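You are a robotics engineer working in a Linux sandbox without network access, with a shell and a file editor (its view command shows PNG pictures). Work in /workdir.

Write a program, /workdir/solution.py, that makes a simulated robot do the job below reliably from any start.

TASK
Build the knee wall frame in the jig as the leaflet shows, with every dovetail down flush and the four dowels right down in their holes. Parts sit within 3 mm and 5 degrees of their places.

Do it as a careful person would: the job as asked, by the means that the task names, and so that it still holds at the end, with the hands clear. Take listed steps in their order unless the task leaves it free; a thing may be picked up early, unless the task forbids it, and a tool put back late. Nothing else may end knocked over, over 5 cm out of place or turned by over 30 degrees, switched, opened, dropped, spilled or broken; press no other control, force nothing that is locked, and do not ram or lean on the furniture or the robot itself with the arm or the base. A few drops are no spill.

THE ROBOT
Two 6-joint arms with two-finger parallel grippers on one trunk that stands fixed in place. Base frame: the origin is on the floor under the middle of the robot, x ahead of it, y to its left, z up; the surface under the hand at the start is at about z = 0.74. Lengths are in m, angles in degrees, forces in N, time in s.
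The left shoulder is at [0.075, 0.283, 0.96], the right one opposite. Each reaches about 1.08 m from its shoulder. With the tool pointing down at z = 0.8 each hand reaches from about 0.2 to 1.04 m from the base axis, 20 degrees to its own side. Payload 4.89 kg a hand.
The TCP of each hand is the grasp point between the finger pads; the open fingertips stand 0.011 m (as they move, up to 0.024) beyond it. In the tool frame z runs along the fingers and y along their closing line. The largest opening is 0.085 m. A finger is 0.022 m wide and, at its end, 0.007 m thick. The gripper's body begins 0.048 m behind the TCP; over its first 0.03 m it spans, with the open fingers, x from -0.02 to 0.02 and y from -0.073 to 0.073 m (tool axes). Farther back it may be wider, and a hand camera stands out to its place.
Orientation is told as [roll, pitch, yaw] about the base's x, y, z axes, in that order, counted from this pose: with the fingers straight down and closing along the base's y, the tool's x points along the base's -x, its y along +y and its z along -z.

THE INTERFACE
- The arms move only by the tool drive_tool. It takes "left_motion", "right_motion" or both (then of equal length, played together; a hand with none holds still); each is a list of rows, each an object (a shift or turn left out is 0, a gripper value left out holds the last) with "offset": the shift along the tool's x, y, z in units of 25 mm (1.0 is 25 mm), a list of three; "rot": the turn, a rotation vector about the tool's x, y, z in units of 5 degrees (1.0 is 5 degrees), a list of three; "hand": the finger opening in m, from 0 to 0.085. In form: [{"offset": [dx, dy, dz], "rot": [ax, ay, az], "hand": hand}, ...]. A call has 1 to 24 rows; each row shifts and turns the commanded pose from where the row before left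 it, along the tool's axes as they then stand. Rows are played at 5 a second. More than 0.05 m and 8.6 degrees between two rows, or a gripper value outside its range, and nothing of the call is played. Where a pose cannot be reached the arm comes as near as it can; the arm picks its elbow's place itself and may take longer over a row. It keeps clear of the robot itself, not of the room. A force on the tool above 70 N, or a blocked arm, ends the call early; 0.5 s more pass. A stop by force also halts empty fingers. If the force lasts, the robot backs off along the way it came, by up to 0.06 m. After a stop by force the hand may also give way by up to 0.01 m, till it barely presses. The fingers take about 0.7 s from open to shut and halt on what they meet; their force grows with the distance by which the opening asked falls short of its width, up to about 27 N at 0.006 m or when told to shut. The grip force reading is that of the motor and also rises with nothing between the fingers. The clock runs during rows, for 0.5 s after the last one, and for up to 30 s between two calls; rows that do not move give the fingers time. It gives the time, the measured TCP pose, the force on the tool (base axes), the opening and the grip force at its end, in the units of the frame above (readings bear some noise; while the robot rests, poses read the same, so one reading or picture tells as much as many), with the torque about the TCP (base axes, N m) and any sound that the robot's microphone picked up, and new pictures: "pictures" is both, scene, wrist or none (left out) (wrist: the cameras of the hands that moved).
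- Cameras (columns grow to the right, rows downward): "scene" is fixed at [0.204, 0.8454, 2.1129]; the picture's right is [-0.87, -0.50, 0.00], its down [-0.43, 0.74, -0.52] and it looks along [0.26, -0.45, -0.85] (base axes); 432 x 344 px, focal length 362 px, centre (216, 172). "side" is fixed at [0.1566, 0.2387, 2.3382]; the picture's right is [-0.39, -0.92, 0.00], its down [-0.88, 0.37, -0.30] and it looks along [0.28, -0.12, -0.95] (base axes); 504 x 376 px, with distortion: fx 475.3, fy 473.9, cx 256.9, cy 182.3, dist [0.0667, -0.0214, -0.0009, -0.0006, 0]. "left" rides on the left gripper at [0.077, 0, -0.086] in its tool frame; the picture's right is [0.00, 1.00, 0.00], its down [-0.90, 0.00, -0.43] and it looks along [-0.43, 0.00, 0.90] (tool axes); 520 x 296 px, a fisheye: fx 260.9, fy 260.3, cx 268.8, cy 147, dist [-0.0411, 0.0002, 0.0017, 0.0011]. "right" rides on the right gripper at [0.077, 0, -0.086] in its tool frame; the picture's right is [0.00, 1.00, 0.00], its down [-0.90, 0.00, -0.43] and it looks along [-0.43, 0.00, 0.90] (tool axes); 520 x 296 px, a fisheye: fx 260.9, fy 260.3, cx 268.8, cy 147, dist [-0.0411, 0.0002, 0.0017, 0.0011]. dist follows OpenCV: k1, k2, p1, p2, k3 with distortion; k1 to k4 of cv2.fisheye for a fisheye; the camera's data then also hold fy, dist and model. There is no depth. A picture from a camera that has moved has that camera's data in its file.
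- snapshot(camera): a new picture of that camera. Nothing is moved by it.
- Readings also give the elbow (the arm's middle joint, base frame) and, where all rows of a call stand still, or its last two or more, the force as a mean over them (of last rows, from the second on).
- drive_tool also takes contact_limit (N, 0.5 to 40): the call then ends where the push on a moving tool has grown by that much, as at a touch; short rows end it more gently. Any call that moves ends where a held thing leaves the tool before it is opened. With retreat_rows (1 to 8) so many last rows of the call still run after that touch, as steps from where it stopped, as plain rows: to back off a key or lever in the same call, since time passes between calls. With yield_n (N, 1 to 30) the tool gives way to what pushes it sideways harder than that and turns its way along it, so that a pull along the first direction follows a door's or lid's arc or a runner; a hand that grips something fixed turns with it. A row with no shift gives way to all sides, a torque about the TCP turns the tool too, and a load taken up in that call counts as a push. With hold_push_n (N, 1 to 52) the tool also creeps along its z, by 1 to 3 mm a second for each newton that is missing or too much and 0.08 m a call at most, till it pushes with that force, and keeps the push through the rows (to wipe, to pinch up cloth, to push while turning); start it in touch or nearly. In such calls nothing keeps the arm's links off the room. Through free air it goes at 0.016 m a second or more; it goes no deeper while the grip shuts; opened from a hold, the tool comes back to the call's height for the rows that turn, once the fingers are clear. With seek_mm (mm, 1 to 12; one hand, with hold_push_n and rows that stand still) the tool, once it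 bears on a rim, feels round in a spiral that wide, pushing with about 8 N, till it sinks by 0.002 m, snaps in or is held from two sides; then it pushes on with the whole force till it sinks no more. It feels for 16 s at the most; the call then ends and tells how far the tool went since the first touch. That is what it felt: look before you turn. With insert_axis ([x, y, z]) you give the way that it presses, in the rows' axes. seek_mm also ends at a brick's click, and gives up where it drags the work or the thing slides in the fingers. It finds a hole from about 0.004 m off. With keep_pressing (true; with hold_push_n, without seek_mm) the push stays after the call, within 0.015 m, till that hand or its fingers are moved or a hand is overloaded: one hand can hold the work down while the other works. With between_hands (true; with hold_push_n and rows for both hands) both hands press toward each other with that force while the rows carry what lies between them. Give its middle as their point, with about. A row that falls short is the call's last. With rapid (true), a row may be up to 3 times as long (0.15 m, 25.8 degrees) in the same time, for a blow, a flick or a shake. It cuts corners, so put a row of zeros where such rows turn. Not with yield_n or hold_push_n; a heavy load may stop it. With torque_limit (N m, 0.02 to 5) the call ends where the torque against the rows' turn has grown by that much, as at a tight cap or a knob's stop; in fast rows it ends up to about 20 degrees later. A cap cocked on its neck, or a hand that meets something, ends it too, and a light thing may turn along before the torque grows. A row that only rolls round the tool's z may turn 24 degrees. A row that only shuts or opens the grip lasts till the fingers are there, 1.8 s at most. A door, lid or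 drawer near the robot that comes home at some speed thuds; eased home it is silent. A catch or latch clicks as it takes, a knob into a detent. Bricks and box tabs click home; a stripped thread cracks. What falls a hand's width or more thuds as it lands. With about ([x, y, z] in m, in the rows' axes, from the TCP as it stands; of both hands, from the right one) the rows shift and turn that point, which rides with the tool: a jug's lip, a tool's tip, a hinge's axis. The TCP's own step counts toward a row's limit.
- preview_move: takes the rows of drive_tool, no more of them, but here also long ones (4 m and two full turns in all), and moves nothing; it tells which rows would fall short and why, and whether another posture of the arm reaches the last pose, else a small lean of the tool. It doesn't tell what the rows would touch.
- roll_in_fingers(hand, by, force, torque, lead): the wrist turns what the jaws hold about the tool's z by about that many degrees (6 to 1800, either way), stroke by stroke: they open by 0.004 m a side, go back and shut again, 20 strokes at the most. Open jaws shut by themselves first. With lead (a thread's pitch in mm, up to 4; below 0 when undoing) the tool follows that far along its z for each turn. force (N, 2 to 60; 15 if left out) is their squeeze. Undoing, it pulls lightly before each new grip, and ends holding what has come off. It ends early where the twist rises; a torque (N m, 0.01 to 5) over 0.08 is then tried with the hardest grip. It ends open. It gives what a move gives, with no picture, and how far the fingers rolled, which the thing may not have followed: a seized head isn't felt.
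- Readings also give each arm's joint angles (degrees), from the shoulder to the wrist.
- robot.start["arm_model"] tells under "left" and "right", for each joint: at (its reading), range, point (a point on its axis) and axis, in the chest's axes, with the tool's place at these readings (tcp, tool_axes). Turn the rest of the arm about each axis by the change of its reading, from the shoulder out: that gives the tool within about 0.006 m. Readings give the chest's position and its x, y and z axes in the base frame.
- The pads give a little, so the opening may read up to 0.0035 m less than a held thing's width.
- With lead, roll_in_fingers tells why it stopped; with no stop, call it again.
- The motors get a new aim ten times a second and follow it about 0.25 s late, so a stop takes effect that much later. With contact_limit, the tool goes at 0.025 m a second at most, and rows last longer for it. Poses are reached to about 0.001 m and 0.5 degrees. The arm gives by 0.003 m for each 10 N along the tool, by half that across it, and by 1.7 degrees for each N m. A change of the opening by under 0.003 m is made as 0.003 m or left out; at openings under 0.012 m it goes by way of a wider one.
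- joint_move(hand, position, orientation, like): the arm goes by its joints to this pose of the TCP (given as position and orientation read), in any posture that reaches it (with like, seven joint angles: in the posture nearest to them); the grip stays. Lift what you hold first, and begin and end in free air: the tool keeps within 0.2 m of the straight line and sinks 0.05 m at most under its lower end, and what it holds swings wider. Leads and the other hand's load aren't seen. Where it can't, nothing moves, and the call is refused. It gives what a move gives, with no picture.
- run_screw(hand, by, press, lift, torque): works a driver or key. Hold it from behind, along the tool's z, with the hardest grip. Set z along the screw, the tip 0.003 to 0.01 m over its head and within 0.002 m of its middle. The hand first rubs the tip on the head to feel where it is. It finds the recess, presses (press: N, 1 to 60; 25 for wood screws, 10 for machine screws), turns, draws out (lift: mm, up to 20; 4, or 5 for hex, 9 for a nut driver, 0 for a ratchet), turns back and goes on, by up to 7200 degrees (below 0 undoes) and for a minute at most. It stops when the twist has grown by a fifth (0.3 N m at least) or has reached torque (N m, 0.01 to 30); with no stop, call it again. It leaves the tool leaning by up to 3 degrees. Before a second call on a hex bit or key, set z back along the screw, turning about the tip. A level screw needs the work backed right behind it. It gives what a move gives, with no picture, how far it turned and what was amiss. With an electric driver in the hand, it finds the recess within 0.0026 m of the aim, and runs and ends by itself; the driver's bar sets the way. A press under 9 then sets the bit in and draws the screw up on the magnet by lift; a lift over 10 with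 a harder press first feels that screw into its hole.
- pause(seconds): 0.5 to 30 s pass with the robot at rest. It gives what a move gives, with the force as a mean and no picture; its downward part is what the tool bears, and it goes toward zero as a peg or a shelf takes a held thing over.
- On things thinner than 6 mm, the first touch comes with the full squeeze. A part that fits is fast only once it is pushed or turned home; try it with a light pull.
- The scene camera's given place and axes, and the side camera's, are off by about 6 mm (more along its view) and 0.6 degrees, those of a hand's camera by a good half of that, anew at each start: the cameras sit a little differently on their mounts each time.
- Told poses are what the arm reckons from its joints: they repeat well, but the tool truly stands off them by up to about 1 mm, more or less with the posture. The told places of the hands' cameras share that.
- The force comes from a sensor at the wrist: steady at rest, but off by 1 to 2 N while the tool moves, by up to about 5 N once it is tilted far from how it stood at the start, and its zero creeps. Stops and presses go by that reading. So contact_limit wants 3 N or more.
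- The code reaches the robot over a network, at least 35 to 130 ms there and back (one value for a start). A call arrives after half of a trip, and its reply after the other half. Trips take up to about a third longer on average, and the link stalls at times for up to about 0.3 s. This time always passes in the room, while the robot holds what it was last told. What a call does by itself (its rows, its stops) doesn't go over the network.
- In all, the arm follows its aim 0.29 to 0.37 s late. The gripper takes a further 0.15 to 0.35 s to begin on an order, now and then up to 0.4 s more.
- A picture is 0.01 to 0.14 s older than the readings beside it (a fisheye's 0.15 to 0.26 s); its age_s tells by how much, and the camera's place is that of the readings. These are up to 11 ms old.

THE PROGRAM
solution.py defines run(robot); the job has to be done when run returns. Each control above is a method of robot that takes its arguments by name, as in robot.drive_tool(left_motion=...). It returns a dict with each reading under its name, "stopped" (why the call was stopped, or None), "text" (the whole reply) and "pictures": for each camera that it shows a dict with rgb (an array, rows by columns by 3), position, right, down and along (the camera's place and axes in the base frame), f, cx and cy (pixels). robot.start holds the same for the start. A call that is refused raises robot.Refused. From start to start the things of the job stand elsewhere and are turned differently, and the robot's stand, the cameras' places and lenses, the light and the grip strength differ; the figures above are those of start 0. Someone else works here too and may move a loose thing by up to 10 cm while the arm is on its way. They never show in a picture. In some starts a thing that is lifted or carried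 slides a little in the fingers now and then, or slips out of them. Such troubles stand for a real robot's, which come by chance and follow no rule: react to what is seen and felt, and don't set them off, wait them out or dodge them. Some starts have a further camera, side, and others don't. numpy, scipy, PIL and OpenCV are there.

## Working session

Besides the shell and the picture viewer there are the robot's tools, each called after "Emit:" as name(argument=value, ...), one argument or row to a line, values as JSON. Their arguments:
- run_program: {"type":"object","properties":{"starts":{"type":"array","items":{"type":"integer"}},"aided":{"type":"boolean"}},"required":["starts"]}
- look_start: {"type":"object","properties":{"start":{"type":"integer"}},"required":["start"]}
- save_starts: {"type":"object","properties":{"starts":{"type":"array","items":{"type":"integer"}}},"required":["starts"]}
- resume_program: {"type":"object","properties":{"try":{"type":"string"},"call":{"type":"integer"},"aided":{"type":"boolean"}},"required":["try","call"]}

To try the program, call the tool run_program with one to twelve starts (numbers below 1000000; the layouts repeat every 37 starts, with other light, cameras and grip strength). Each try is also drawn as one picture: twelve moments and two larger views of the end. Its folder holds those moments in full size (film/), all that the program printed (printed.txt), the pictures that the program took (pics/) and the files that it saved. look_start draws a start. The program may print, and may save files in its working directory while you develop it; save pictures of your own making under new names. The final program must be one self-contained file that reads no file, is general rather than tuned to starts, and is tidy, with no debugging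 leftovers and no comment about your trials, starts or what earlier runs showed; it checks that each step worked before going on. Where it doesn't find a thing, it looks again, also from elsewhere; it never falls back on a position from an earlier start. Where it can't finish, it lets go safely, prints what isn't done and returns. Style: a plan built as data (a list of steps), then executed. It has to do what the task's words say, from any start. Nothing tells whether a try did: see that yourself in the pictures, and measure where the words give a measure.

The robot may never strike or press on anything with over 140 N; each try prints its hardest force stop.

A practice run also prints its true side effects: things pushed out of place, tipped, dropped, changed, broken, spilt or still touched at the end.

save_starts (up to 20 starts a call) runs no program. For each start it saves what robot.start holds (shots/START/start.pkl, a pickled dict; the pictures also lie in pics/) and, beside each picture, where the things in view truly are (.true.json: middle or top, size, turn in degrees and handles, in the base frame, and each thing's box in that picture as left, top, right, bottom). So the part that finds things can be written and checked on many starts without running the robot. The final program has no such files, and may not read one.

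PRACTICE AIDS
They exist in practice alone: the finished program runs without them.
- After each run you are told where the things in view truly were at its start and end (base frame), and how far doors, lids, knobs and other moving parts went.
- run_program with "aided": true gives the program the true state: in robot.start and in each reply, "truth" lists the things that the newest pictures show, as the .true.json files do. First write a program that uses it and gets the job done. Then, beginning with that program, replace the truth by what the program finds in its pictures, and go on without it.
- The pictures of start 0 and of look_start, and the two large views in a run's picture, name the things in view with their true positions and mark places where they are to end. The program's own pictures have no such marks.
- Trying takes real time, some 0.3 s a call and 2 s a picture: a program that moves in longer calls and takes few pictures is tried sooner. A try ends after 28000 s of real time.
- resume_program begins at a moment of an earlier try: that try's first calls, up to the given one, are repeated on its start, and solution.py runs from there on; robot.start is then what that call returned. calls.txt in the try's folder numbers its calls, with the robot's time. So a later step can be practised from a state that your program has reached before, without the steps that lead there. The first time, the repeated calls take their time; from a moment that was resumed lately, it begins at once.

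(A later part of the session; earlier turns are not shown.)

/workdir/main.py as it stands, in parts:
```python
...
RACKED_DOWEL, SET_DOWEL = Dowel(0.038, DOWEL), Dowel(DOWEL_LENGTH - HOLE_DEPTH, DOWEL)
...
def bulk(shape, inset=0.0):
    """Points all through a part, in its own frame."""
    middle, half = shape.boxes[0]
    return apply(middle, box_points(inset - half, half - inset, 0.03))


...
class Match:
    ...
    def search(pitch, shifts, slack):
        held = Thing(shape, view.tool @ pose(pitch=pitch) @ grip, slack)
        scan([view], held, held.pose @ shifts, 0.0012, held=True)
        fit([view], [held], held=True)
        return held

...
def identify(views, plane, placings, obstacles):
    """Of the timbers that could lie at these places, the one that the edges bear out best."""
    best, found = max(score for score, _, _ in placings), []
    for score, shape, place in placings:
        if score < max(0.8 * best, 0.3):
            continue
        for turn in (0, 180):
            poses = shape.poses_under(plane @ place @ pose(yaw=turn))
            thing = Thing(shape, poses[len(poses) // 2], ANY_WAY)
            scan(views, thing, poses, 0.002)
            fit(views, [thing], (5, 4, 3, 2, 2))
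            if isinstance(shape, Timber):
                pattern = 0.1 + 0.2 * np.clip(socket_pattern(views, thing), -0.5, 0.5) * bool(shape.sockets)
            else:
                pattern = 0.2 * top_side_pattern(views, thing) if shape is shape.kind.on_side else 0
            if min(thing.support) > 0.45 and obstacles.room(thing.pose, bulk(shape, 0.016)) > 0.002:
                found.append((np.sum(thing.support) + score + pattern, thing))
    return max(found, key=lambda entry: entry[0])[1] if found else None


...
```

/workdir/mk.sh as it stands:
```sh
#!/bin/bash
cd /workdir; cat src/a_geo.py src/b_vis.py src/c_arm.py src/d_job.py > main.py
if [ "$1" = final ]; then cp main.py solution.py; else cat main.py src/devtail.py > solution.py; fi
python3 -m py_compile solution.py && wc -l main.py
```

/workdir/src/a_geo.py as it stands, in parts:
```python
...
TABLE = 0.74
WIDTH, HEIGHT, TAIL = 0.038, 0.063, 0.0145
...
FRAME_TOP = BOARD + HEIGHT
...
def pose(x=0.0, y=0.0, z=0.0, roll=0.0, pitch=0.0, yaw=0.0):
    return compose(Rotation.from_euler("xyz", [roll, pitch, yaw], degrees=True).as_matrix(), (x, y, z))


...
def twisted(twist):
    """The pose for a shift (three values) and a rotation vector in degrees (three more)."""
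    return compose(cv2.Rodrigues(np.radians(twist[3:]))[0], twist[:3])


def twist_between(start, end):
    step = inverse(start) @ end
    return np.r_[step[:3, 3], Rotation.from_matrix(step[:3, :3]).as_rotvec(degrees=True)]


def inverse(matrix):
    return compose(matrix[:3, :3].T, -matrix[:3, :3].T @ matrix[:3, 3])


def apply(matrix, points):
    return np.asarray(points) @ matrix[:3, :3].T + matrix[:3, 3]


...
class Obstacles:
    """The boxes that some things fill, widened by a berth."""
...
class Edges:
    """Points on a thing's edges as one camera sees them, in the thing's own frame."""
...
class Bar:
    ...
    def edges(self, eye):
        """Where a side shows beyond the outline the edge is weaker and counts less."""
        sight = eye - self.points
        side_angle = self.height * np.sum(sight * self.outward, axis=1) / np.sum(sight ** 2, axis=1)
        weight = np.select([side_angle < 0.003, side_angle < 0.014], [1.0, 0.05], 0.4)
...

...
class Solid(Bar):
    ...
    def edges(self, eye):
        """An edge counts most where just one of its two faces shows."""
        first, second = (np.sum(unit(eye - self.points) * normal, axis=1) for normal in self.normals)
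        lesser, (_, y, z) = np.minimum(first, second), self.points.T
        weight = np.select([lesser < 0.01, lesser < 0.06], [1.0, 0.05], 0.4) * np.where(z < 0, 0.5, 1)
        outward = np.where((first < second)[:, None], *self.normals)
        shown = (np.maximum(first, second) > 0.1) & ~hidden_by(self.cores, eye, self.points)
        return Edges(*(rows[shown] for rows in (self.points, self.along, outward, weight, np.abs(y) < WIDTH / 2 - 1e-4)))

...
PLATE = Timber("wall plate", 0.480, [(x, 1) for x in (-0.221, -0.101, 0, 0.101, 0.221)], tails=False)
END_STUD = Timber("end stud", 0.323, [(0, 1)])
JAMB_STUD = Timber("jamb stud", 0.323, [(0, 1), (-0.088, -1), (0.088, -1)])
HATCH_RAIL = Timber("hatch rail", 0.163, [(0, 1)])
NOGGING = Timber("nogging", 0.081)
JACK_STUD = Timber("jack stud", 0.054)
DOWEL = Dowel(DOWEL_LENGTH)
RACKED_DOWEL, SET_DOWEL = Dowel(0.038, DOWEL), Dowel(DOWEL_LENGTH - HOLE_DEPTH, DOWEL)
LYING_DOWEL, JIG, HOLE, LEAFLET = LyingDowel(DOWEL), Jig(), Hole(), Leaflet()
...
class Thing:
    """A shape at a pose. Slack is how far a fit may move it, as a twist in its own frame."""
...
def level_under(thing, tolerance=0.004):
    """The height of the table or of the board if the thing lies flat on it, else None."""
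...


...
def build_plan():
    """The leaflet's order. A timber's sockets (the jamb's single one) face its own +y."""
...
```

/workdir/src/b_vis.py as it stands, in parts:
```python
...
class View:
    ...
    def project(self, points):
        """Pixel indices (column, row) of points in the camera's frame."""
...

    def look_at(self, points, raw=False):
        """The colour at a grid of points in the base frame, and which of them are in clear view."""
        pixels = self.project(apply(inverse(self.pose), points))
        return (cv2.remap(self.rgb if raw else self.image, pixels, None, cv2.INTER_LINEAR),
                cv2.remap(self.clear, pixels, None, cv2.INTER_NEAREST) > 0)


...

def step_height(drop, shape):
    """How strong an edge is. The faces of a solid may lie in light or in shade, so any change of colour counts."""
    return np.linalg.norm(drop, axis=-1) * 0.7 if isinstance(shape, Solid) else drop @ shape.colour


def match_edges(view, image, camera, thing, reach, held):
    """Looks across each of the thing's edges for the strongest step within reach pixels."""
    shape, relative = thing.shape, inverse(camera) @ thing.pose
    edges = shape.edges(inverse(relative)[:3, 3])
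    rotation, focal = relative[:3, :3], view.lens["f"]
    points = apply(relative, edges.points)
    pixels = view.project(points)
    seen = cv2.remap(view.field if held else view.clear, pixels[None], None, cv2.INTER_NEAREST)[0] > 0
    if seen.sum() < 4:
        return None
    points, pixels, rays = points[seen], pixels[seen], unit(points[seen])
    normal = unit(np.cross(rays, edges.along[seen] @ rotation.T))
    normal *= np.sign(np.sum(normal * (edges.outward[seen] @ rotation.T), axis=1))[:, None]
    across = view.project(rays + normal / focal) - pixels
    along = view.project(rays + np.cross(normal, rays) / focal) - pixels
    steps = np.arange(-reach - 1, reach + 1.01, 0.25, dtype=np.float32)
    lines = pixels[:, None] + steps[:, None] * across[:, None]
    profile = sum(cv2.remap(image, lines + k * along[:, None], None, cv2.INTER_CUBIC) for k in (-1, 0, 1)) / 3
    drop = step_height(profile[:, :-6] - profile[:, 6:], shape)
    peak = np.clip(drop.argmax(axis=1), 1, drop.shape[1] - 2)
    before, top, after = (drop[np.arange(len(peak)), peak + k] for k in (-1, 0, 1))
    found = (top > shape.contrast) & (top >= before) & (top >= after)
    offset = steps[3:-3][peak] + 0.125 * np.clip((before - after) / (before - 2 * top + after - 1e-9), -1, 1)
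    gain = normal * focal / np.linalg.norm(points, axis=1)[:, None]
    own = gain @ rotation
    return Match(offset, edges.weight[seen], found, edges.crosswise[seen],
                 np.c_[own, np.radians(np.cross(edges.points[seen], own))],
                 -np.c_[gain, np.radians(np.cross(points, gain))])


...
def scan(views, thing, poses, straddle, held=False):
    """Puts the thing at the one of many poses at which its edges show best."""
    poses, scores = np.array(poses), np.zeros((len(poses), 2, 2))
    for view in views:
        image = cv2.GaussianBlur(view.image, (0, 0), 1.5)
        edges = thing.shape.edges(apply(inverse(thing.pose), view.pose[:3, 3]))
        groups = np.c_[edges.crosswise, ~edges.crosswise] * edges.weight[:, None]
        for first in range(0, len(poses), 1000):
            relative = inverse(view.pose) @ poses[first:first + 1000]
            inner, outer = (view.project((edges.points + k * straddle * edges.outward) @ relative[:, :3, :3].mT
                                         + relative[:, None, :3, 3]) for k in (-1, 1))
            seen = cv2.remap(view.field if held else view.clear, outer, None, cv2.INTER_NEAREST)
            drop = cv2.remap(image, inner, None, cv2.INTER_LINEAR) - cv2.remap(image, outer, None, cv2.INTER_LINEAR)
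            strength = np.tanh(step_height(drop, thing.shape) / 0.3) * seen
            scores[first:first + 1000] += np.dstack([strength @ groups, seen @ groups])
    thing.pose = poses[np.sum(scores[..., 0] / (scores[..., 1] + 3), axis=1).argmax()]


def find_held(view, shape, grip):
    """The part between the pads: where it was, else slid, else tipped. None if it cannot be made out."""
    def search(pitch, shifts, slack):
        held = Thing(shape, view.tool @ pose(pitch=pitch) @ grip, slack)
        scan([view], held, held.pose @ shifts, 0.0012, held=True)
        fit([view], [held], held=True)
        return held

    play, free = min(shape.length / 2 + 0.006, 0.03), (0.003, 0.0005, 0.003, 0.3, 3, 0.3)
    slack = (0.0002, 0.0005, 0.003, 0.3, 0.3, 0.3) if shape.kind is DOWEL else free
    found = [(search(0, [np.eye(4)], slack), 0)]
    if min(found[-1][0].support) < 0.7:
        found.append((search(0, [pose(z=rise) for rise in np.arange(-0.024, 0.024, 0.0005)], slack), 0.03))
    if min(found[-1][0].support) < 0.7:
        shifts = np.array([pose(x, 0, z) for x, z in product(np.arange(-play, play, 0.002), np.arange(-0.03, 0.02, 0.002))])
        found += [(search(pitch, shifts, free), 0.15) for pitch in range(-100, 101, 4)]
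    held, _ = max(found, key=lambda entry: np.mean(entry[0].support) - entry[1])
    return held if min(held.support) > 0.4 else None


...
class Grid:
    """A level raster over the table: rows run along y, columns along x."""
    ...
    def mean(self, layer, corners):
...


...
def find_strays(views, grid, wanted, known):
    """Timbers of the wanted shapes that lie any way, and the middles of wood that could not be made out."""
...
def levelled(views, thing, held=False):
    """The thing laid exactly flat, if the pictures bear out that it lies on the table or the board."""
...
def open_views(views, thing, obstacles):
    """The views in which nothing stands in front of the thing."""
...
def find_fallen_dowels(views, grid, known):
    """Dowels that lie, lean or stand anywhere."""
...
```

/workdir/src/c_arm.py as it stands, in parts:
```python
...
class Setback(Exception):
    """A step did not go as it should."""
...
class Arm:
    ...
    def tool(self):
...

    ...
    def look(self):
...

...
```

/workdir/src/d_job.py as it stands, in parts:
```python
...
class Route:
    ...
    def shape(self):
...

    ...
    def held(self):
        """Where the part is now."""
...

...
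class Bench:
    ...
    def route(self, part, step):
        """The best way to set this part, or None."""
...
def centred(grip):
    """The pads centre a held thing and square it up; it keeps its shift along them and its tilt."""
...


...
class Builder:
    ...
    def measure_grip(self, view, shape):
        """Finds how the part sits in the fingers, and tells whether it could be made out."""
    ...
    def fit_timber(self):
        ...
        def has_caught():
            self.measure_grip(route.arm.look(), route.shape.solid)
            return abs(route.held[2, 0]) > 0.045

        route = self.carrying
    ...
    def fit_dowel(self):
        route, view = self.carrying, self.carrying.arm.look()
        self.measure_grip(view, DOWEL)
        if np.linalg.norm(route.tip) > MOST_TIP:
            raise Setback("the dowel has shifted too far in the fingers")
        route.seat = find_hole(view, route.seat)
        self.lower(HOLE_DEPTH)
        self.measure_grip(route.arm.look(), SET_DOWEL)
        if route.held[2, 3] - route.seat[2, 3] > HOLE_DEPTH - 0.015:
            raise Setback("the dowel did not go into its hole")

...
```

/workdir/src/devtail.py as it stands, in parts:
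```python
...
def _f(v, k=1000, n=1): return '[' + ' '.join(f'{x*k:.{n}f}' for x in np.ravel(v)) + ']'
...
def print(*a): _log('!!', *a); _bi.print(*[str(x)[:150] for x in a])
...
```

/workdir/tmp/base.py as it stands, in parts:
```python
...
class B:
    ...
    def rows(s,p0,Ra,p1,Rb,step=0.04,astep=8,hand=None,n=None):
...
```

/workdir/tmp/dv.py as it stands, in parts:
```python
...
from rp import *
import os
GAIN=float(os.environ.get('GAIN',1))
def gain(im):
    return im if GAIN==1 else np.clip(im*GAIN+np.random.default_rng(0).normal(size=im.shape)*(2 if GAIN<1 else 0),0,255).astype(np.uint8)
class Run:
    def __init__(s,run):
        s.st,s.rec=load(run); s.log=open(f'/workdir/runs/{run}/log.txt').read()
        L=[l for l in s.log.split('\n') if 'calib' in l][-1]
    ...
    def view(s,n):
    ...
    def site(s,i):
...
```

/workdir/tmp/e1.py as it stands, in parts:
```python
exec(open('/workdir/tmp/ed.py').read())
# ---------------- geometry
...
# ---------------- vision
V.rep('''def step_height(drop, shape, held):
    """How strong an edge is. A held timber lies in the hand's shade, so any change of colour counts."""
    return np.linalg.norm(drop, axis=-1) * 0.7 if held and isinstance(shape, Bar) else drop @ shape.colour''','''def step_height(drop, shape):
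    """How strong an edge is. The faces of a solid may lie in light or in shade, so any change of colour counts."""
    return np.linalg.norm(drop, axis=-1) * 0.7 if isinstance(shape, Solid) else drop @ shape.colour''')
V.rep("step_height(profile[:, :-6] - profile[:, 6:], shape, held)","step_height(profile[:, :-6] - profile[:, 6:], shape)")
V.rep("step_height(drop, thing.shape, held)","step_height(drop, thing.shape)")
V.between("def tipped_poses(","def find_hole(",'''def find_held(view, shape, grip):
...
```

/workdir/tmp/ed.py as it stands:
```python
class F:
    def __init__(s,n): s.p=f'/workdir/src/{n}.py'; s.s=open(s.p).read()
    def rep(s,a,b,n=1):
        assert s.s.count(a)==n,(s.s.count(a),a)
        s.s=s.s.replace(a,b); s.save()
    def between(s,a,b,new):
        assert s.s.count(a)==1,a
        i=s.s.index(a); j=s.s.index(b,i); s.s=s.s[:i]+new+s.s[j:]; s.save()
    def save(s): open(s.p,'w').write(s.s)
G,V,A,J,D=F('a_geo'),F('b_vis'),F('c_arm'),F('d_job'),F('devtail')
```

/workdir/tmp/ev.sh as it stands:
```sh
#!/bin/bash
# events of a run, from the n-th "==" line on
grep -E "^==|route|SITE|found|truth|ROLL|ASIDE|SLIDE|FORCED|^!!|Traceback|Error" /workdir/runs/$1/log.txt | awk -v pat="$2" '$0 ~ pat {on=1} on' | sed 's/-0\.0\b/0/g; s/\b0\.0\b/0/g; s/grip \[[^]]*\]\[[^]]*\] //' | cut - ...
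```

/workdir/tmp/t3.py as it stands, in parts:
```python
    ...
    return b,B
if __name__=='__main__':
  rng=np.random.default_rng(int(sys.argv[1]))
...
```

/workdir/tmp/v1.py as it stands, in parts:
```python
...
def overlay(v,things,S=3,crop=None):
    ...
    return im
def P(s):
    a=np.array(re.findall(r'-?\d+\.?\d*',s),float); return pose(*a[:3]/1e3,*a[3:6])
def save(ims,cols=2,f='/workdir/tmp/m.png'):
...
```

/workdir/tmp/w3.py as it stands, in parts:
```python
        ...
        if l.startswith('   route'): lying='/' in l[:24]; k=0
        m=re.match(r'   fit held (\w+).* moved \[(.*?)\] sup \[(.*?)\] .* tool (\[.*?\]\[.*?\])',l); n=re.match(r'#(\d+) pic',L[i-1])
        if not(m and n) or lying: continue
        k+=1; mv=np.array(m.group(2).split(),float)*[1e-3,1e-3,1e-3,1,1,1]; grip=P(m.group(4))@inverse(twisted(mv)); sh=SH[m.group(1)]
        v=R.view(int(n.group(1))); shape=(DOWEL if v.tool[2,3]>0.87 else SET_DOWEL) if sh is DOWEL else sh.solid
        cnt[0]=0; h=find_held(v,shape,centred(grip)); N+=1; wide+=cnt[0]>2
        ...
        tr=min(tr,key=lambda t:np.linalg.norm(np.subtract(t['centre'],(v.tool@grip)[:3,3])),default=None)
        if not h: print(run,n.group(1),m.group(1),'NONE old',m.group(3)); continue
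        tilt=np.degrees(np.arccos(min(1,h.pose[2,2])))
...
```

```bash
cd /workdir; python3 - <<'EOF'
exec(open('/workdir/tmp/ed.py').read())
V.rep('''    points = apply(relative, edges.points)
    pixels = view.project(points)
    seen = cv2.remap(view.field if held else view.clear, pixels[None], None, cv2.INTER_NEAREST)[0] > 0
    if seen.sum() < 4:''','''    points = apply(relative, edges.points)
    pixels = view.project(points)
    seen = view.shows(pixels[None], held)[0] if len(points) else []
    if sum(seen) < 4:''')
V.rep('''    def look_at(self''','''    def shows(self, pixels, held=False):
        """Which of a grid of pixels are in clear view; for a held thing, also those near the fingers."""
        return cv2.remap(self.field if held else self.clear, pixels, None, cv2.INTER_NEAREST) > 0

    def look_at(self''')
V.rep('''        return (cv2.remap(self.rgb if raw else self.image, pixels, None, cv2.INTER_LINEAR),
                cv2.remap(self.clear, pixels, None, cv2.INTER_NEAREST) > 0)''','''        return cv2.remap(self.rgb if raw else self.image, pixels, None, cv2.INTER_LINEAR), self.shows(pixels)''')
V.rep("seen = cv2.remap(view.field if held else view.clear, outer, None, cv2.INTER_NEAREST)","seen = view.shows(outer, held)")
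EOF
./mk.sh; cat > tmp/y4.py <<'EOF'
exec(open('/workdir/tmp/v1.py').read())
SH={'wall':PLATE,'end':END_STUD,'jamb':JAMB_STUD,'nogging':NOGGING,'hatch':HATCH_RAIL,'jack':JACK_STUD,'dowel':DOWEL}
ims=[]; _f=fit; got=[]
def fit(v,t,*a,**k): _f(v,t,*a,**k); got.append(t[0])
for a in sys.argv[1:]:
    run,n=a.split(':'); R=Run(run); L=R.log.split('\n'); i=[k for k,l in enumerate(L) if l.startswith(f'#{n} pic')][0]
    m=re.match(r'   fit held (\w+).* moved \[(.*?)\] sup \[(.*?)\] .* tool (\[.*?\]\[.*?\])',L[i+1])
    mv=np.array(m.group(2).split(),float)*[1e-3,1e-3,1e-3,1,1,1]; grip=P(m.group(4))@inverse(twisted(mv)); sh=SH[m.group(1)]
    v=R.view(int(n)); got.clear(); h=find_held(v,sh if sh is DOWEL else sh.solid,centred(grip))
    best=max(got[2:] or got,key=lambda t:np.mean(t.support))
    print(a,[t.support.round(2) for t in got[:2]],best.support.round(2),twist_between(got[0].pose,best.pose)[4].round())
    ims.append(overlay(v,[got[0],best],2,(140,60,400,296)))
save(ims,3)
EOF
python3 tmp/y4.py 016_start14:264 016_start2:203 012_start18:355 011_start8:265 016_start26:371 016_start22:541
```

```text
1916 main.py
016_start14:264 [array([0.72, 0.4 ]), array([0.69, 0.4 ])] [0.71 0.53] 2.0
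016_start2:203 [array([0.82, 0.37]), array([0.82, 0.37])] [0.82 0.5 ] 0.0
012_start18:355 [array([0.73, 0.35]), array([0.73, 0.41])] [0.7 0.4] -0.0
011_start8:265 [array([0.69, 0.4 ]), array([0.68, 0.4 ])] [0.44 0.95] -49.0
016_start26:371 [array([0.68, 0.55]), array([0.66, 0.53])] [0.5 0.7] 25.0
016_start22:541 [array([0.31, 0.5 ]), array([0.3 , 0.66])] [0.5  0.99] 2.0
```

View /workdir/tmp/m.png

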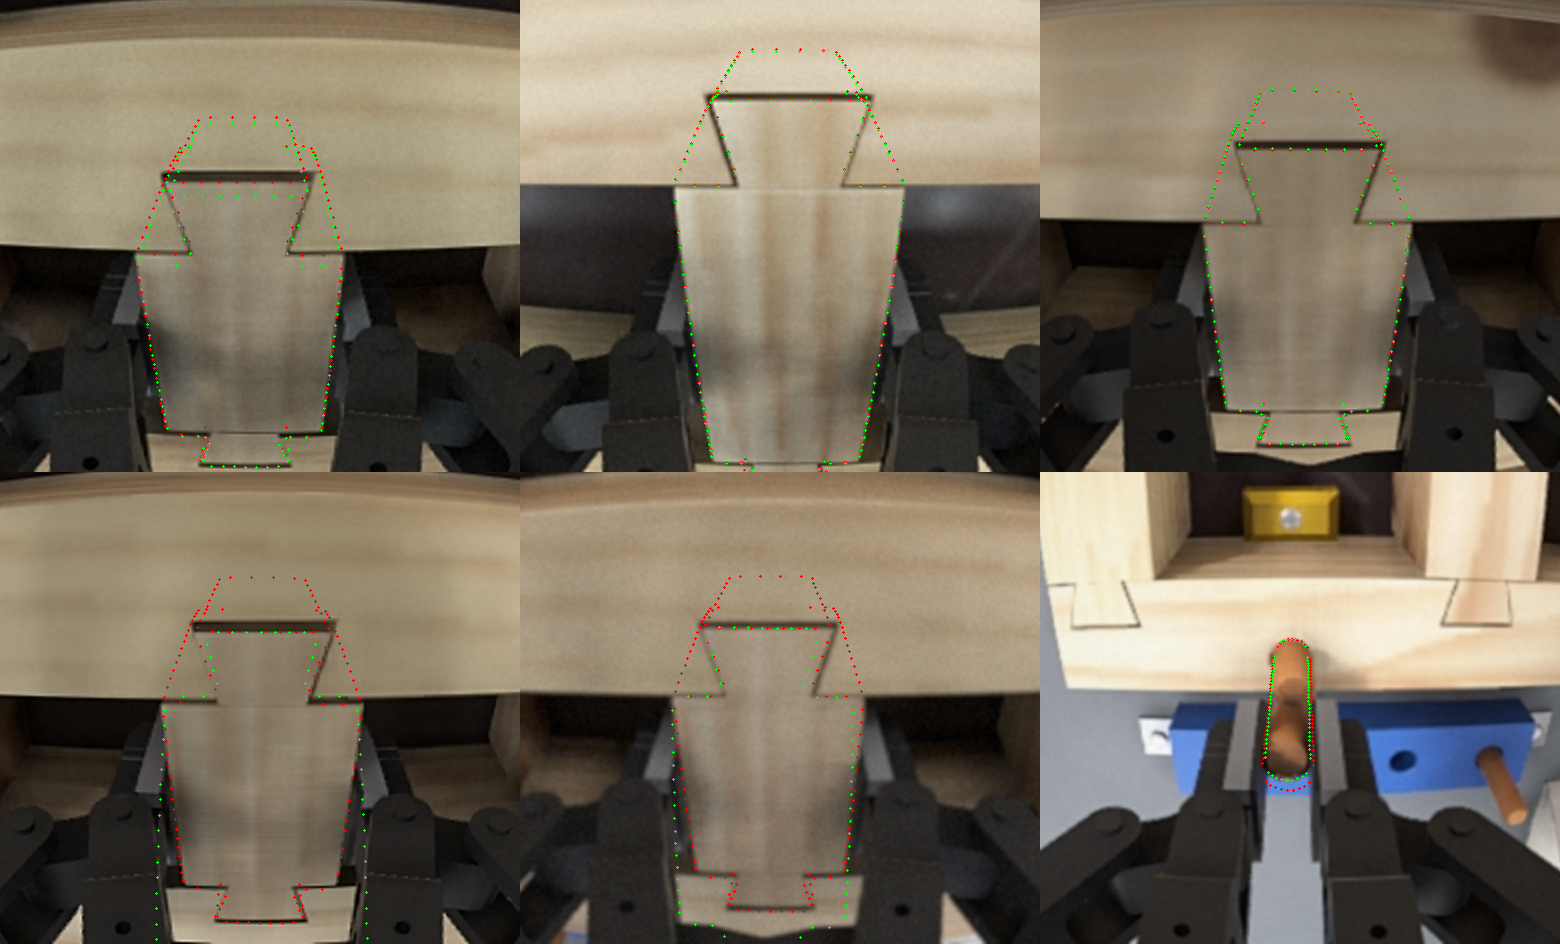

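```bash
cd /workdir; python3 - <<'EOF'
exec(open('/workdir/tmp/ed.py').read())
V.rep('''def step_height(drop, shape):
    """How strong an edge is. The faces of a solid may lie in light or in shade, so any change of colour counts."""
    return np.linalg.norm(drop, axis=-1) * 0.7 if isinstance(shape, Solid) else drop @ shape.colour''','''def step_height(drop, shape, held):
    """How strong an edge is. A timber's flanks, and its top under the hand, lie in shade: there any change counts."""
    shaded = isinstance(shape, Bar if held else Solid)
    return np.linalg.norm(drop, axis=-1) * 0.7 if shaded else drop @ shape.colour''')
V.rep("step_height(profile[:, :-6] - profile[:, 6:], shape)","step_height(profile[:, :-6] - profile[:, 6:], shape, held)")
V.rep("step_height(drop, thing.shape)","step_height(drop, thing.shape, held)")
V.rep("for pitch in range(-100, 101, 4)]","for pitch in range(-most, most + 1, 4)]")
V.rep("        shifts = np.array([pose(x, 0, z) for x, z in product(np.arange(-play","        most = 100 if isinstance(shape, Solid) else 40\n        shifts = np.array([pose(x, 0, z) for x, z in product(np.arange(-play")
J.rep('''            self.measure_grip(route.arm.look(), route.shape.solid)
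            return abs(route.held[2, 0]) > 0.045
''','''            if not self.measure_grip(route.arm.look(), route.shape):
                raise Setback(f"the {route.shape.name} cannot be made out over its place")
            return abs(route.held[2, 0]) > 0.045
''')
J.rep("        self.measure_grip(route.arm.look(), SET_DOWEL)\n","")
s=open('/workdir/tmp/w3.py').read()
s=s.replace("shape=(DOWEL if v.tool[2,3]>0.87 else SET_DOWEL) if sh is DOWEL else sh.solid","low=any('contact_limit' in x for x in L[i-3:i-1]); shape=DOWEL if sh is DOWEL else sh if low else sh.solid\n        if sh is DOWEL and (low or v.tool[2,3]<0.88): continue\n        if k==1 and sh is not DOWEL: shape=sh.solid")
s=s.replace("'NONE old'","k,'NONE old'")
open('/workdir/tmp/w3.py','w').write(s)
EOF
./mk.sh; (python3 tmp/w3.py $(ls runs | grep -E "^016") > tmp/o1.txt 2>&1 &  python3 tmp/w3.py $(ls runs | grep -E "^01[012]") > tmp/o2.txt 2>&1; wait); cat tmp/o1.txt tmp/o2.txt | grep -vE "^016_start(13 2[6-8]|26 3[0-3])"
```

```text
1918 main.py
016_start22 546 dowel k 3 tilt 20.6 true 21 sup [0.97 0.94] old 0.28 0.45 diff [ -1.7  -0.5 -20.6]
016_start26 295 jack k 2 tilt 50.8 true 54 sup [0.97 0.95] old 0.27 0.17 diff [  0.1 -31.8 -50.9]
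016_start26 358 jack k 2 tilt 0.7 true 1 sup [0.89 0.65] old 0.53 0.54 diff [ 0.4 -2.2 -4.1]
016_start26 371 jack k 5 tilt 2.8 true 0 sup [0.97 0.81] old 0.97 0.81 diff [-0. -0.  0.]
Traceback (most recent call last):
  File "/workdir/tmp/w3.py", line 17, in <module>
    cnt[0]=0; h=find_held(v,shape,centred(grip)); N+=1; wide+=cnt[0]>2
                ~~~~~~~~~^^^^^^^^^^^^^^^^^^^^^^^
  File "<string>", line 700, in find_held
  File "<string>", line 688, in search
  File "<string>", line 677, in scan
  File "<string>", line 564, in shows
cv2.error: OpenCV(4.12.0) /io/opencv/modules/imgproc/src/imgwarp.cpp:1703: error: (-215:Assertion failed) !_map1.empty() in function 'remap'

010_start14 462 dowel k 2 tilt 21.9 true 23 sup [0.77 0.94] old 0.12 0.02 diff [ -0.3  -5.7 -21.4]
010_start14 472 dowel k 3 tilt 21.9 true 24 sup [0.7  0.94] old 0.12 0.02 diff [  3.3  -9.1 -21.5]
010_start14 482 dowel k 4 tilt 21.1 true 24 sup [0.92 0.94] old 0.09 0.02 diff [  5.6 -10.9 -20.9]
011_start11 160 jamb k 2 tilt 0.3 true 0 sup [0.95 0.98] old 0.55 0.21 diff [ 1.1 -4.9 -0. ]
011_start8 88 wall k 2 tilt 2.0 true 2 sup [0.76 0.74] old 0.13 0.07 diff [ -1.8 -28.3  -1.5]
012_start21 254 jamb k 2 tilt 0.5 true None sup [0.94 0.99] old 0.12 0.14 diff [ -0.7 -25.9  -0.8]
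012_start21 273 jamb k 2 tilt 0.7 true None sup [0.96 0.98] old 0.15 0.12 diff [  0.5 -24.3   1.3]
012_start21 365 jack k 2 tilt 2.6 true None sup [0.96 0.82] old 0.38 0.09 diff [ -1.2 -20.7  -4.4]
500 wide 63
```

```bash
cd /workdir; python3 - <<'EOF'
exec(open('/workdir/tmp/ed.py').read())
V.rep('''    seen = view.shows(pixels[None], held)[0] if len(points) else []
    if sum(seen) < 4:''','''    seen = view.shows(pixels[None], held)[0]
    if seen.sum() < 4:''')
V.rep("np.arange(-0.024, 0.024, 0.0005)","np.arange(-0.032, 0.024, 0.0005)")
G.rep("        return Edges(*(rows[shown] for rows in (self.points, self.along, outward, weight, np.abs(y) < WIDTH / 2 - 1e-4)))","        return Edges(self.points, self.along, outward, weight * shown, np.abs(y) < WIDTH / 2 - 1e-4)")
EOF
./mk.sh; cat > tmp/y5.py <<'EOF'
# replay inspections: RUN site-indices
exec(open('/workdir/tmp/v1.py').read())
import time
def known_for(R,i):
    head=R.log.split('SITE')[:i+1]; txt='SITE'.join(head); plan=build_plan(); names=[str(s) for s in plan]
    k=names.index(re.findall(r'^== (.*)',txt,re.M)[-1])
    return plan[k],[Thing(JIG,R.jig),Thing(LEAFLET,R.jig@pose(0.3,0.22,TABLE-FRAME_TOP))]+[Thing(s.shape,R.jig@pose(s.x,s.y,0.025*(s.shape is DOWEL),yaw=s.yaw)) for s in plan[:k]]
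def site_views(R,i):
    L=R.log.split('SITE')[i+1].split('   found')[0]
    return np.array(re.findall(r'-?\d+\.?\d*',L)[:3],float)/1e3,[int(x) for x in re.findall(r'#(\d+) pic',L)]
def _p(m): return str((m[:3,3]*1e3).round(1))+str(Rotation.from_matrix(m[:3,:3]).as_euler('xyz',degrees=True).round(1))
if __name__=='__main__':
  ims=[]
  for a in sys.argv[1:]:
    run,ii=a.split(':'); R=Run(run)
    for i in map(int,ii.split(',')):
        step,known=known_for(R,i); site,ns=site_views(R,i); views=[R.view(n) for n in ns]; t0=time.time()
        key=step.shape.name.split()[0][:4]
        print(run,i,site,{(tuple(t['centre']),t['yaw'],t['tilt']) for n in ns for t in R.rec[n-1].get('truth',[]) if key in t['name'] and np.linalg.norm((t['centre']-site)[:2])<0.2})
        if step.shape is DOWEL: found=find_fallen_dowels(views,Grid(site[:2],(0.27,0.27),0.003),known); unknown=[]
        else:
            found,unknown=find_strays(views,Grid(site[:2],(0.3,0.3)),[step.shape],known)
            for t in found: print('    raw',type(t.shape).__name__,t.shape.width,_p(t.pose),t.support.round(2))
            found=[levelled(views,t) for t in found]
        for t in found:
            print('    ->',type(t.shape).__name__,_p(t.pose),t.support.round(2),'centre',(apply(t.pose,(0,0,-t.shape.height/2))*1e3).round(1),level_under(t))
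        print('    unknown',np.round(unknown,3).tolist(),round(time.time()-t0))
        for v in views[1::3][:2]:
            c=v.project(apply(inverse(v.pose),found[0].pose[:3,3] if found else site*(1,1,0)+(0,0,0.77))).astype(int).clip((65,55),(455,241))
            ims.append(overlay(v,found,3,(c[0]-65,c[1]-55,c[0]+65,c[1]+55)))
  save(ims,4)
EOF
python3 tmp/y5.py 016_start13:0,2 016_start6:0,1
```

```text
1918 main.py
016_start13 0 [0.931  0.5688 0.8053] {((0.941, 0.579, 0.778), 49.0, 57)}
    raw Toppled 0.038 [928.5 564.3 796.7][ -0.8 -34.5  48.6] [0.73 0.72]
    -> Toppled [928.5 564.3 796.7][ -0.8 -34.5  48.6] [0.73 0.72] centre [940.7 577.4 770.8] None
    unknown [] 5
016_start13 2 [0.7989 0.5679 0.807 ] {((0.805, 0.567, 0.781), 0.0, 90)}
    raw Solid 0.038 [837.6 566.8 780.3][ 98.3 -89.9  81.4] [0.93 0.81]
    -> Solid [837.6 566.8 780.3][ 98.3 -89.9  81.4] [0.93 0.81] centre [806.1 567.  780.3] None
    unknown [] 5
016_start6 0 [0.7616 0.5202 0.8878] {((0.743, 0.604, 0.759), 44.0, 90)}
    raw Timber 0.038 [627.7 570.6 801.2][-0.4 -0.2  3.4] [0.98 0.5 ]
    -> Timber [628.  570.4 803. ][-0.   0.   3.3] [0.98 0.5 ] centre [628.  570.4 771.5] 0.74
    unknown [] 5
016_start6 1 [0.628  0.5704 0.803 ] {((0.743, 0.604, 0.759), 44.0, 90)}
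    raw Timber 0.038 [628.2 570.3 801.5][-0.  -0.3  3.4] [0.96 0.5 ]
    -> Timber [628.  570.3 803. ][ 0.  -0.   3.4] [0.96 0.5 ] centre [628.  570.3 771.5] 0.74
    unknown [] 5
```

View /workdir/tmp/m.png

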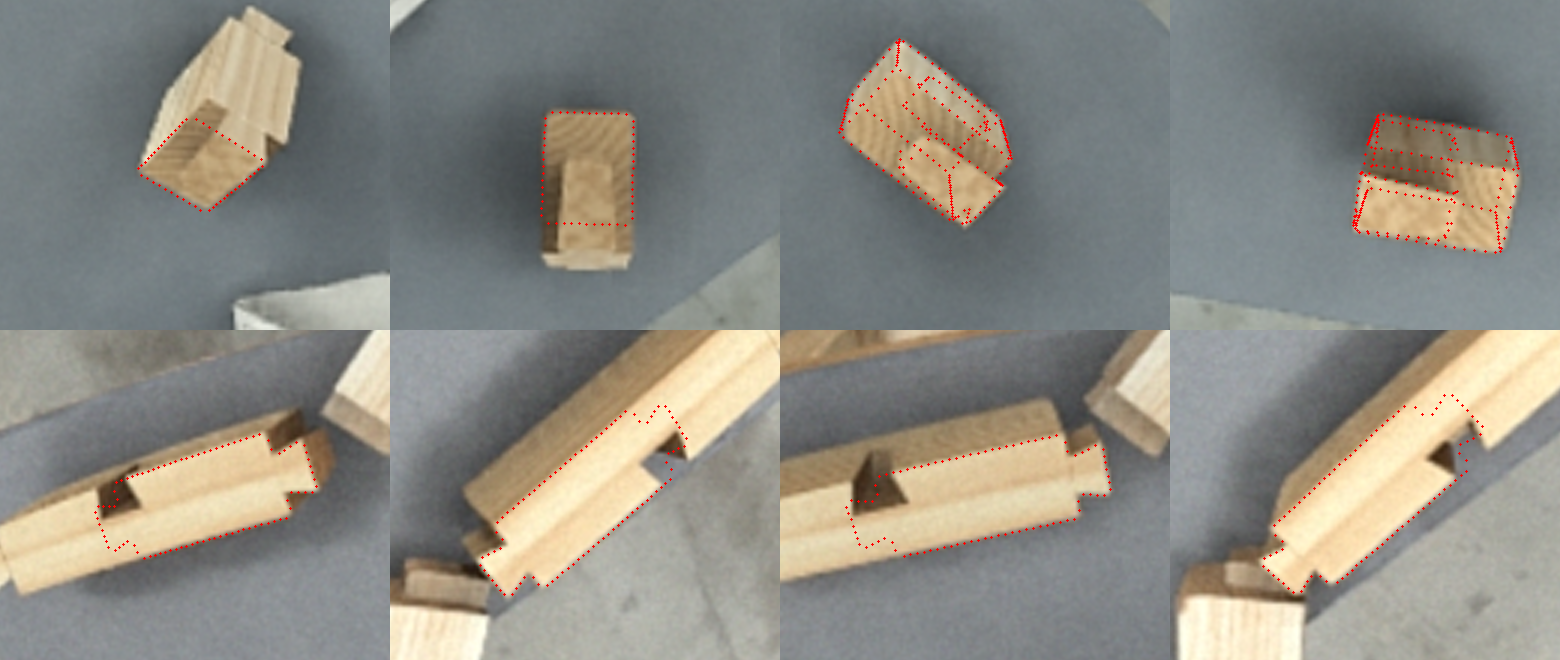

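```bash
cd /workdir; python3 - <<'EOF'
exec(open('/workdir/tmp/ed.py').read())
V.rep('''        if score < max(0.8 * best, 0.3):
            continue
''','''        if score < max((0.5 if isinstance(shape, Solid) else 0.8) * best, 0.25):
            continue
''')
V.rep('''                found.append((np.sum(thing.support) + score + pattern, thing))
''','''                sunk = max(0, TABLE - apply(thing.pose, bulk(shape, 0.003) * (shape.body / shape.length, 1, 1))[:, 2].min())
                found.append((np.sum(thing.support) + score + pattern - 50 * sunk, thing))
''')
s=open('/workdir/tmp/y5.py').read()
s=s.replace("    return plan[k],[","""    SH={'wall ':PLATE,'end s':END_STUD,'jamb ':JAMB_STUD,'noggi':NOGGING,'hatch':HATCH_RAIL,'jack ':JACK_STUD,'dowel':RACKED_DOWEL}
    st=[Thing(SH[x[:5]],P(x[5:])) for x in re.search(r'stock (.*)',txt).group(1).split('; ')]
    gr=[P(x)[:2,3] for x in re.findall(r'grasp (\\[.*?\\]\\[.*?\\])',txt)]
    st=[t for t in st if not any(np.linalg.norm(g-t.pose[:2,3])<(0.02 if t.shape is RACKED_DOWEL else 0.045) for g in gr)]
    return plan[k],st+[""")
s=s.replace("if __name__","""import os
if os.environ.get('VERB'):
    src=open('/workdir/main.py').read(); src=src[src.index('def identify'):src.index('def find_strays')]
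    exec(src.replace("thing))\\n","thing)); print('      ',type(shape).__name__,shape.width,round(score,2),thing.support.round(2),round(pattern,2),round(sunk*1e3),'=',round(found[-1][0],2),_p(thing.pose))\\n"))
if __name__""")
open('/workdir/tmp/y5.py','w').write(s)
EOF
./mk.sh; VERB=1 python3 tmp/y5.py 016_start13:0,1,2 016_start6:0,1,2
```

```text
1919 main.py
016_start13 0 [0.931  0.5688 0.8053] {((0.941, 0.579, 0.778), 49.0, 57)}
       Toppled 0.038 0.33 [0.73 0.72] 0 7 = 1.43 [928.5 564.3 796.7][   0.8   34.4 -131.4]
       Toppled 0.038 0.33 [0.73 0.72] 0 7 = 1.43 [928.5 564.3 796.7][ -0.8 -34.5  48.6]
       Solid 0.038 0.29 [0.92 0.83] 0 0 = 2.02 [959.2 599.  793. ][  -0.3  -57.3 -130.9]
    raw Solid 0.038 [959.2 599.  793. ][  -0.3  -57.3 -130.9] [0.92 0.83]
    -> Solid [959.2 599.  793. ][  -0.3  -57.3 -130.9] [0.92 0.83] centre [941.8 579.  776. ] None
    unknown [] 5
016_start13 1 [0.9286 0.5643 0.7967] {((0.941, 0.579, 0.778), 49.0, 57)}
       Toppled 0.038 0.33 [0.79 0.73] 0 8 = 1.46 [928.5 564.5 796.5][ -1.6 -33.4  49.1]
       Toppled 0.038 0.33 [0.79 0.7 ] 0 8 = 1.43 [928.5 564.6 796.5][   1.5   33.3 -130.8]
       Solid 0.038 0.29 [0.89 0.84] 0 0 = 2.0 [959.1 599.  793.1][  -0.   -57.3 -131.1]
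    raw Solid 0.038 [959.1 599.  793.1][  -0.   -57.3 -131.1] [0.89 0.84]
    -> Solid [959.1 599.  793.1][  -0.   -57.3 -131.1] [0.89 0.84] centre [941.7 579.1 776. ] None
    unknown [] 5
016_start13 2 [0.7989 0.5679 0.807 ] {((0.805, 0.567, 0.781), 0.0, 90)}
       Solid 0.038 0.46 [0.9  0.45] 0 0 = 1.81 [775.5 567.6 779.1][-115.4  -89.5  114.4]
       Solid 0.038 0.46 [0.93 0.81] 0 0 = 2.2 [837.6 566.8 780.3][ 97.8 -89.9  81.9]
    raw Solid 0.038 [837.6 566.8 780.3][ 97.8 -89.9  81.9] [0.93 0.81]
    -> Solid [837.6 566.8 780.3][ 97.8 -89.9  81.9] [0.93 0.81] centre [806.1 567.  780.3] None
    unknown [] 4
016_start6 0 [0.7616 0.5202 0.8878] {((0.743, 0.604, 0.759), 44.0, 90)}
       Timber 0.038 0.39 [0.98 0.5 ] 0.1 0 = 1.98 [627.7 570.6 801.2][-0.4 -0.2  3.4]
       Timber 0.038 0.39 [0.98 0.5 ] 0.1 0 = 1.98 [627.7 570.6 801.2][   0.4    0.2 -176.6]
       Timber 0.038 0.39 [0.98 0.5 ] 0.1 0 = 1.98 [627.7 570.6 801.2][-0.4 -0.2  3.4]
       Timber 0.038 0.39 [0.98 0.5 ] 0.1 0 = 1.98 [627.7 570.6 801.2][   0.4    0.2 -176.6]
    raw Timber 0.038 [627.7 570.6 801.2][-0.4 -0.2  3.4] [0.98 0.5 ]
    -> Timber [628.  570.4 803. ][-0.   0.   3.3] [0.98 0.5 ] centre [628.  570.4 771.5] 0.74
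    unknown [] 5
016_start6 1 [0.628  0.5704 0.803 ] {((0.743, 0.604, 0.759), 44.0, 90)}
       Timber 0.038 0.4 [0.96 0.5 ] 0.1 0 = 1.95 [628.2 570.3 801.5][-0.  -0.4  3.4]
       Timber 0.038 0.4 [0.96 0.5 ] 0.1 0 = 1.95 [628.2 570.3 801.5][   0.     0.3 -176.6]
       Timber 0.038 0.4 [0.96 0.5 ] 0.1 0 = 1.95 [628.2 570.3 801.5][-0.  -0.3  3.4]
       Timber 0.038 0.4 [0.96 0.5 ] 0.1 0 = 1.95 [628.2 570.3 801.5][   0.     0.4 -176.6]
    raw Timber 0.038 [628.2 570.3 801.5][-0.  -0.4  3.4] [0.96 0.5 ]
    -> Timber [628.  570.3 803. ][-0.  -0.   3.4] [0.96 0.5 ] centre [628.  570.3 771.5] 0.74
    unknown [] 5
016_start6 2 [0.7764 0.5375 0.802 ] {((0.769, 0.538, 0.759), 1.0, 90)}
       Timber 0.038 0.4 [0.97 0.47] 0.1 0 = 1.95 [627.5 570.6 801.2][-1.  -0.2  3.4]
       Timber 0.038 0.4 [0.97 0.47] 0.1 0 = 1.94 [627.6 570.7 801.2][   1.     0.3 -176.6]
       Timber 0.038 0.4 [0.97 0.47] 0.1 0 = 1.94 [627.6 570.7 801.2][-1.  -0.3  3.4]
       Timber 0.038 0.4 [0.97 0.47] 0.1 0 = 1.94 [627.6 570.7 801.2][   1.     0.3 -176.6]
    raw Timber 0.038 [627.5 570.6 801.2][-1.  -0.2  3.4] [0.97 0.47]
    -> Timber [627.9 570.5 803. ][-0.   0.   3.3] [0.96 0.49] centre [627.9 570.5 771.5] 0.74
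    unknown [] 5
```

```bash
cd /workdir; tmp/ev.sh 016_start6 "nogging at" 200 | head -24; grep "stock" runs/016_start6/log.txt | tr ';' '\n' | grep -E "hatch|nogg"
```

```text
== nogging at (+0.000, -0.161) in the jig
   route noggi right cost 162 open 0.043 grasp [1087.7 -275.6 803.0][0 50.0 -136.1] seat [675.2 -211.1 815.0][0 0 -90.1]
!! Setback: the nogging did not go right down.
== nogging at (+0.000, -0.161) in the jig
== nogging at (+0.000, +0.161) in the jig
   route noggi left cost 25 open 0.049 grasp [761.8 519.4 791.0][0 0 27.2] seat [675.8 110.9 815.0][0 0 89.9]
!! Setback: the left arm was stopped: stopped in row 5 (left hand): the held thing left the tool; the commanded pose is now the measured one.
== nogging at (+0.000, +0.161) in the jig
   SITE [761.6 520.2 887.8]
   found noggi[628.0 570.4 803.0][0 0 3.3][0.98 0.50] unknown [] missing []
   truth {('dovetailed', (0.743, 0.604, 0.759), 44.0, 90)}
   route noggi left cost 29 open 0.049 grasp [628.0 570.4 791.0][0 0 -176.7] seat [675.8 110.9 815.0][0 0 -90.1]
!! Setback: the nogging is no longer where it was.
== nogging at (+0.000, +0.161) in the jig
   SITE [628.0 570.4 803.0]
   found hatch[587.1 567.9 803.0][0 0 3.4][1.00 0.99]; noggi/side[745.7 605.6 774.8][2.9 -0.7 44.0][0.90 0.86] unknown [] missing []
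   truth {('dovetailed', (0.743, 0.604, 0.759), 44.0, 90)}
   ASIDE
   route noggi/side left cost 18 open 0.074 grasp [745.4 606.1 762.8][2.9 -0.7 44.0] seat [775.0 537.2 778.0][0 0 0]
!! Setback: the nogging is not in the fingers.
== nogging at (+0.000, +0.161) in the jig
   SITE [776.4 537.5 802.0]
   found noggi/side[770.5 537.9 775.3][3.5 -0.2 0.7][0.88 0.93] unknown [] missing []
   truth {('dovetailed', (0.769, 0.538, 0.759), 1.0, 90)}
 hatch[543.2 483.0 803.0][0.0 -0.0 3.5][1.00 0.99]
 hatch[695.0 -627.5 803.0][-0.0 0.0 -175.7][0.99 0.99]
 noggi[761.8 519.4 803.0][-0.0 -0.0 27.2][0.99 1.00]
 noggi[1096.3 -267.3 803.0][0.0 -0.0 43.9][1.00 0.97]
```

```bash
cd /workdir; awk '/noggi\/side left/{c++} c==1' runs/016_start6/log.txt | head -22 | cut -c1-200; cat > tmp/y6.py <<'EOF'
__name__='x'; exec(open('/workdir/tmp/y5.py').read())
for run in sys.argv[1:]:
    R=Run(run)
    for i in range(min(2,R.log.count('SITE'))):
        step,known=known_for(R,i); site,ns=site_views(R,i); views=[R.view(n) for n in ns]; o=[]
        for t in known:
            d=np.linalg.norm(t.pose[:2,3]-site[:2])
            if t.pose[2,3] in (0.803,0.81) and 0.15<d<0.4:
                s=Thing(t.shape,t.pose); vs=open_views(views,s,Obstacles([k for k in known if k is not t]))
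                if vs: fit(vs,[s],(8,6,4,3,2,2))
                o.append(f'{t.shape.name[:4]} d{d:.2f} n{len(vs)} {np.round(s.support,2)} {np.linalg.norm(s.pose[:3,3]-t.pose[:3,3])*1e3:.1f}')
        if o: print(run,i,' | '.join(o))
EOF
python3 tmp/y6.py $(ls runs | grep -E "^01[0126]") 2>&1 | tail -30
```

```text
   route noggi/side left cost 18 open 0.074 grip [-0.0 0.0 -12.0][180.0 0.0 180.0] grasp [745.4 606.1 762.8][2.9 -0.7 44.0] seat [775.0 537.2 778.0][0.0 0.0 0.0]
#246 l t550 n16 [749.1 601.0 903.5] [2.7 -0.9 44.3] F[0.6 0.9 -0.2] T[-0.13 0.08 -0.01] g74.1  
#247 pic left [('dovet', [0.743, 0.604, 0.759], 44.0, 90)]
   fit  nogging moved [-0.39 0.70 0.00 -0.00 -0.00 0.13] sup [0.91 0.86] [744.9 605.8 774.9][2.9 -0.7 44.1] 
#248 l t553 n6 [745.0 604.8 807.3] [2.8 -0.7 43.9] F[0.7 0.7 -0.7] T[-0.09 0.09 0.01] g74.1  
#249 l t554 n2 [745.9 604.0 808.2] [3.3 -0.6 43.8] F[0.5 1.0 -0.9] T[-0.13 0.06 0.00] g74.1  
#250 l t555 n2 [746.4 604.9 807.3] [2.8 -0.7 44.4] F[0.6 1.1 -0.4] T[-0.17 0.06 -0.01] g74.1  
#251 l t558 n10 [745.1 605.8 763.2] [2.8 -0.7 44.4] F[0.3 0.4 0.2] T[-0.05 0.03 0.00] g74.1 {'contact_limit': 8} 
#252 l t560 n2 [744.7 606.1 763.6] [2.7 -0.7 44.4] F[0.3 0.9 0.1] T[-0.09 0.03 0.01] g62.9  
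#253 pic left [('dovet', [0.742, 0.605, 0.76], 44.0, 88)]
   fit held nogging moved [-0.51 1.28 3.19 -0.11 -0.72 -0.11] sup [0.71 0.46] [743.9 606.1 778.1][2.6 -1.4 44.3] tool [0.4 1.3 -14.4][179.9 0.7 -179.9]
   fit held nogging moved [-0.48 1.14 -0.63 -0.17 -0.41 -0.30] sup [0.80 0.45] [743.9 606.2 778.3][2.5 -1.1 44.1] tool [0.3 1.3 -14.6][179.8 0.4 -179.7]
   fit held nogging moved [0.16 0.05 0.24 0.00 -1.82 -0.19] sup [0.34 0.55] [743.2 603.1 787.0][2.8 -10.5 43.7] tool [2.9 0.0 -23.4][-180.0 9.8 -179.8]
#254 l t563 n5 [744.4 606.0 793.7] [2.7 -0.7 44.4] F[0.8 1.0 -1.5] T[-0.14 0.09 -0.02] g62.9  
#255 l t565 n5 [744.4 606.1 862.9] [2.7 -0.7 44.4] F[0.7 0.5 -0.9] T[-0.06 0.09 -0.02] g62.9  
#256 l t567 n7 [775.2 536.8 860.4] [0.2 0.7 -0.1] F[0.0 1.0 -0.4] T[-0.15 0.00 -0.02] g62.9  
#257 pic left [('dovet', [0.772, 0.538, 0.857], 0.0, 90)]
   fit held nogging moved [-0.22 1.80 0.62 -0.11 0.26 -0.38] sup [0.73 0.43] [774.7 538.7 875.7][0.1 0.3 -0.4] tool [0.6 1.8 -15.1][179.9 0.4 -179.6]
   fit held nogging moved [-1.51 0.04 0.95 0.13 1.27 -0.31] sup [0.49 0.45] [773.4 537.0 879.5][0.3 1.3 -0.3] tool [2.0 0.1 -18.9][-179.9 -0.6 -179.7]
   fit held nogging moved [0.23 0.41 -1.43 0.07 -0.22 0.19] sup [0.24 0.71] [772.5 537.3 885.6][0.2 -6.2 0.2] tool [3.0 0.4 -24.9][-180.0 6.9 179.8]
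#258 l t570 n3 [775.7 536.9 834.9] [0.2 0.7 0.0] F[0.7 0.8 -1.3] T[-0.10 0.09 0.00] g62.9  
#259 l t574 n24 [776.4 537.3 802.4] [0.0 -0.1 -0.1] F[-0.2 1.2 5.8] T[0.06 0.04 -0.02] g12.4 {'contact_limit': 11} stopped in row 15 (left hand): the held thing left the tool; the commanded pose is no
010_start11 0 jamb d0.17 n7 [1.   0.99] 0.2 | hatc d0.30 n7 [1. 1.] 0.5 | nogg d0.24 n7 [1. 1.] 0.7 | jack d0.29 n7 [1. 1.] 0.1 | dowe d0.30 n7 [1. 1.] 0.4 | dowe d0.32 n7 [0.99 0.99] 0.3 | dowe d0.35 n7 [0.99 0.99] 0.4 | dowe d0.37 n7 [0.99 0.99] 0.8
010_start11 1 hatc d0.26 n7 [1. 1.] 0.4 | nogg d0.23 n7 [0.99 1.  ] 0.7 | jack d0.25 n7 [1. 1.] 0.3 | dowe d0.32 n7 [1.   0.99] 0.3 | dowe d0.34 n7 [0.99 0.99] 0.4 | dowe d0.37 n7 [0.99 0.99] 0.5
Traceback (most recent call last):
  File "/workdir/tmp/y6.py", line 5, in <module>
    step,known=known_for(R,i); site,ns=site_views(R,i); views=[R.view(n) for n in ns]; o=[]
               ~~~~~~~~~^^^^^
  File "<string>", line 6, in known_for
ValueError: 'dowel at (-0.188, -0.161) in the jig' is not in list
```

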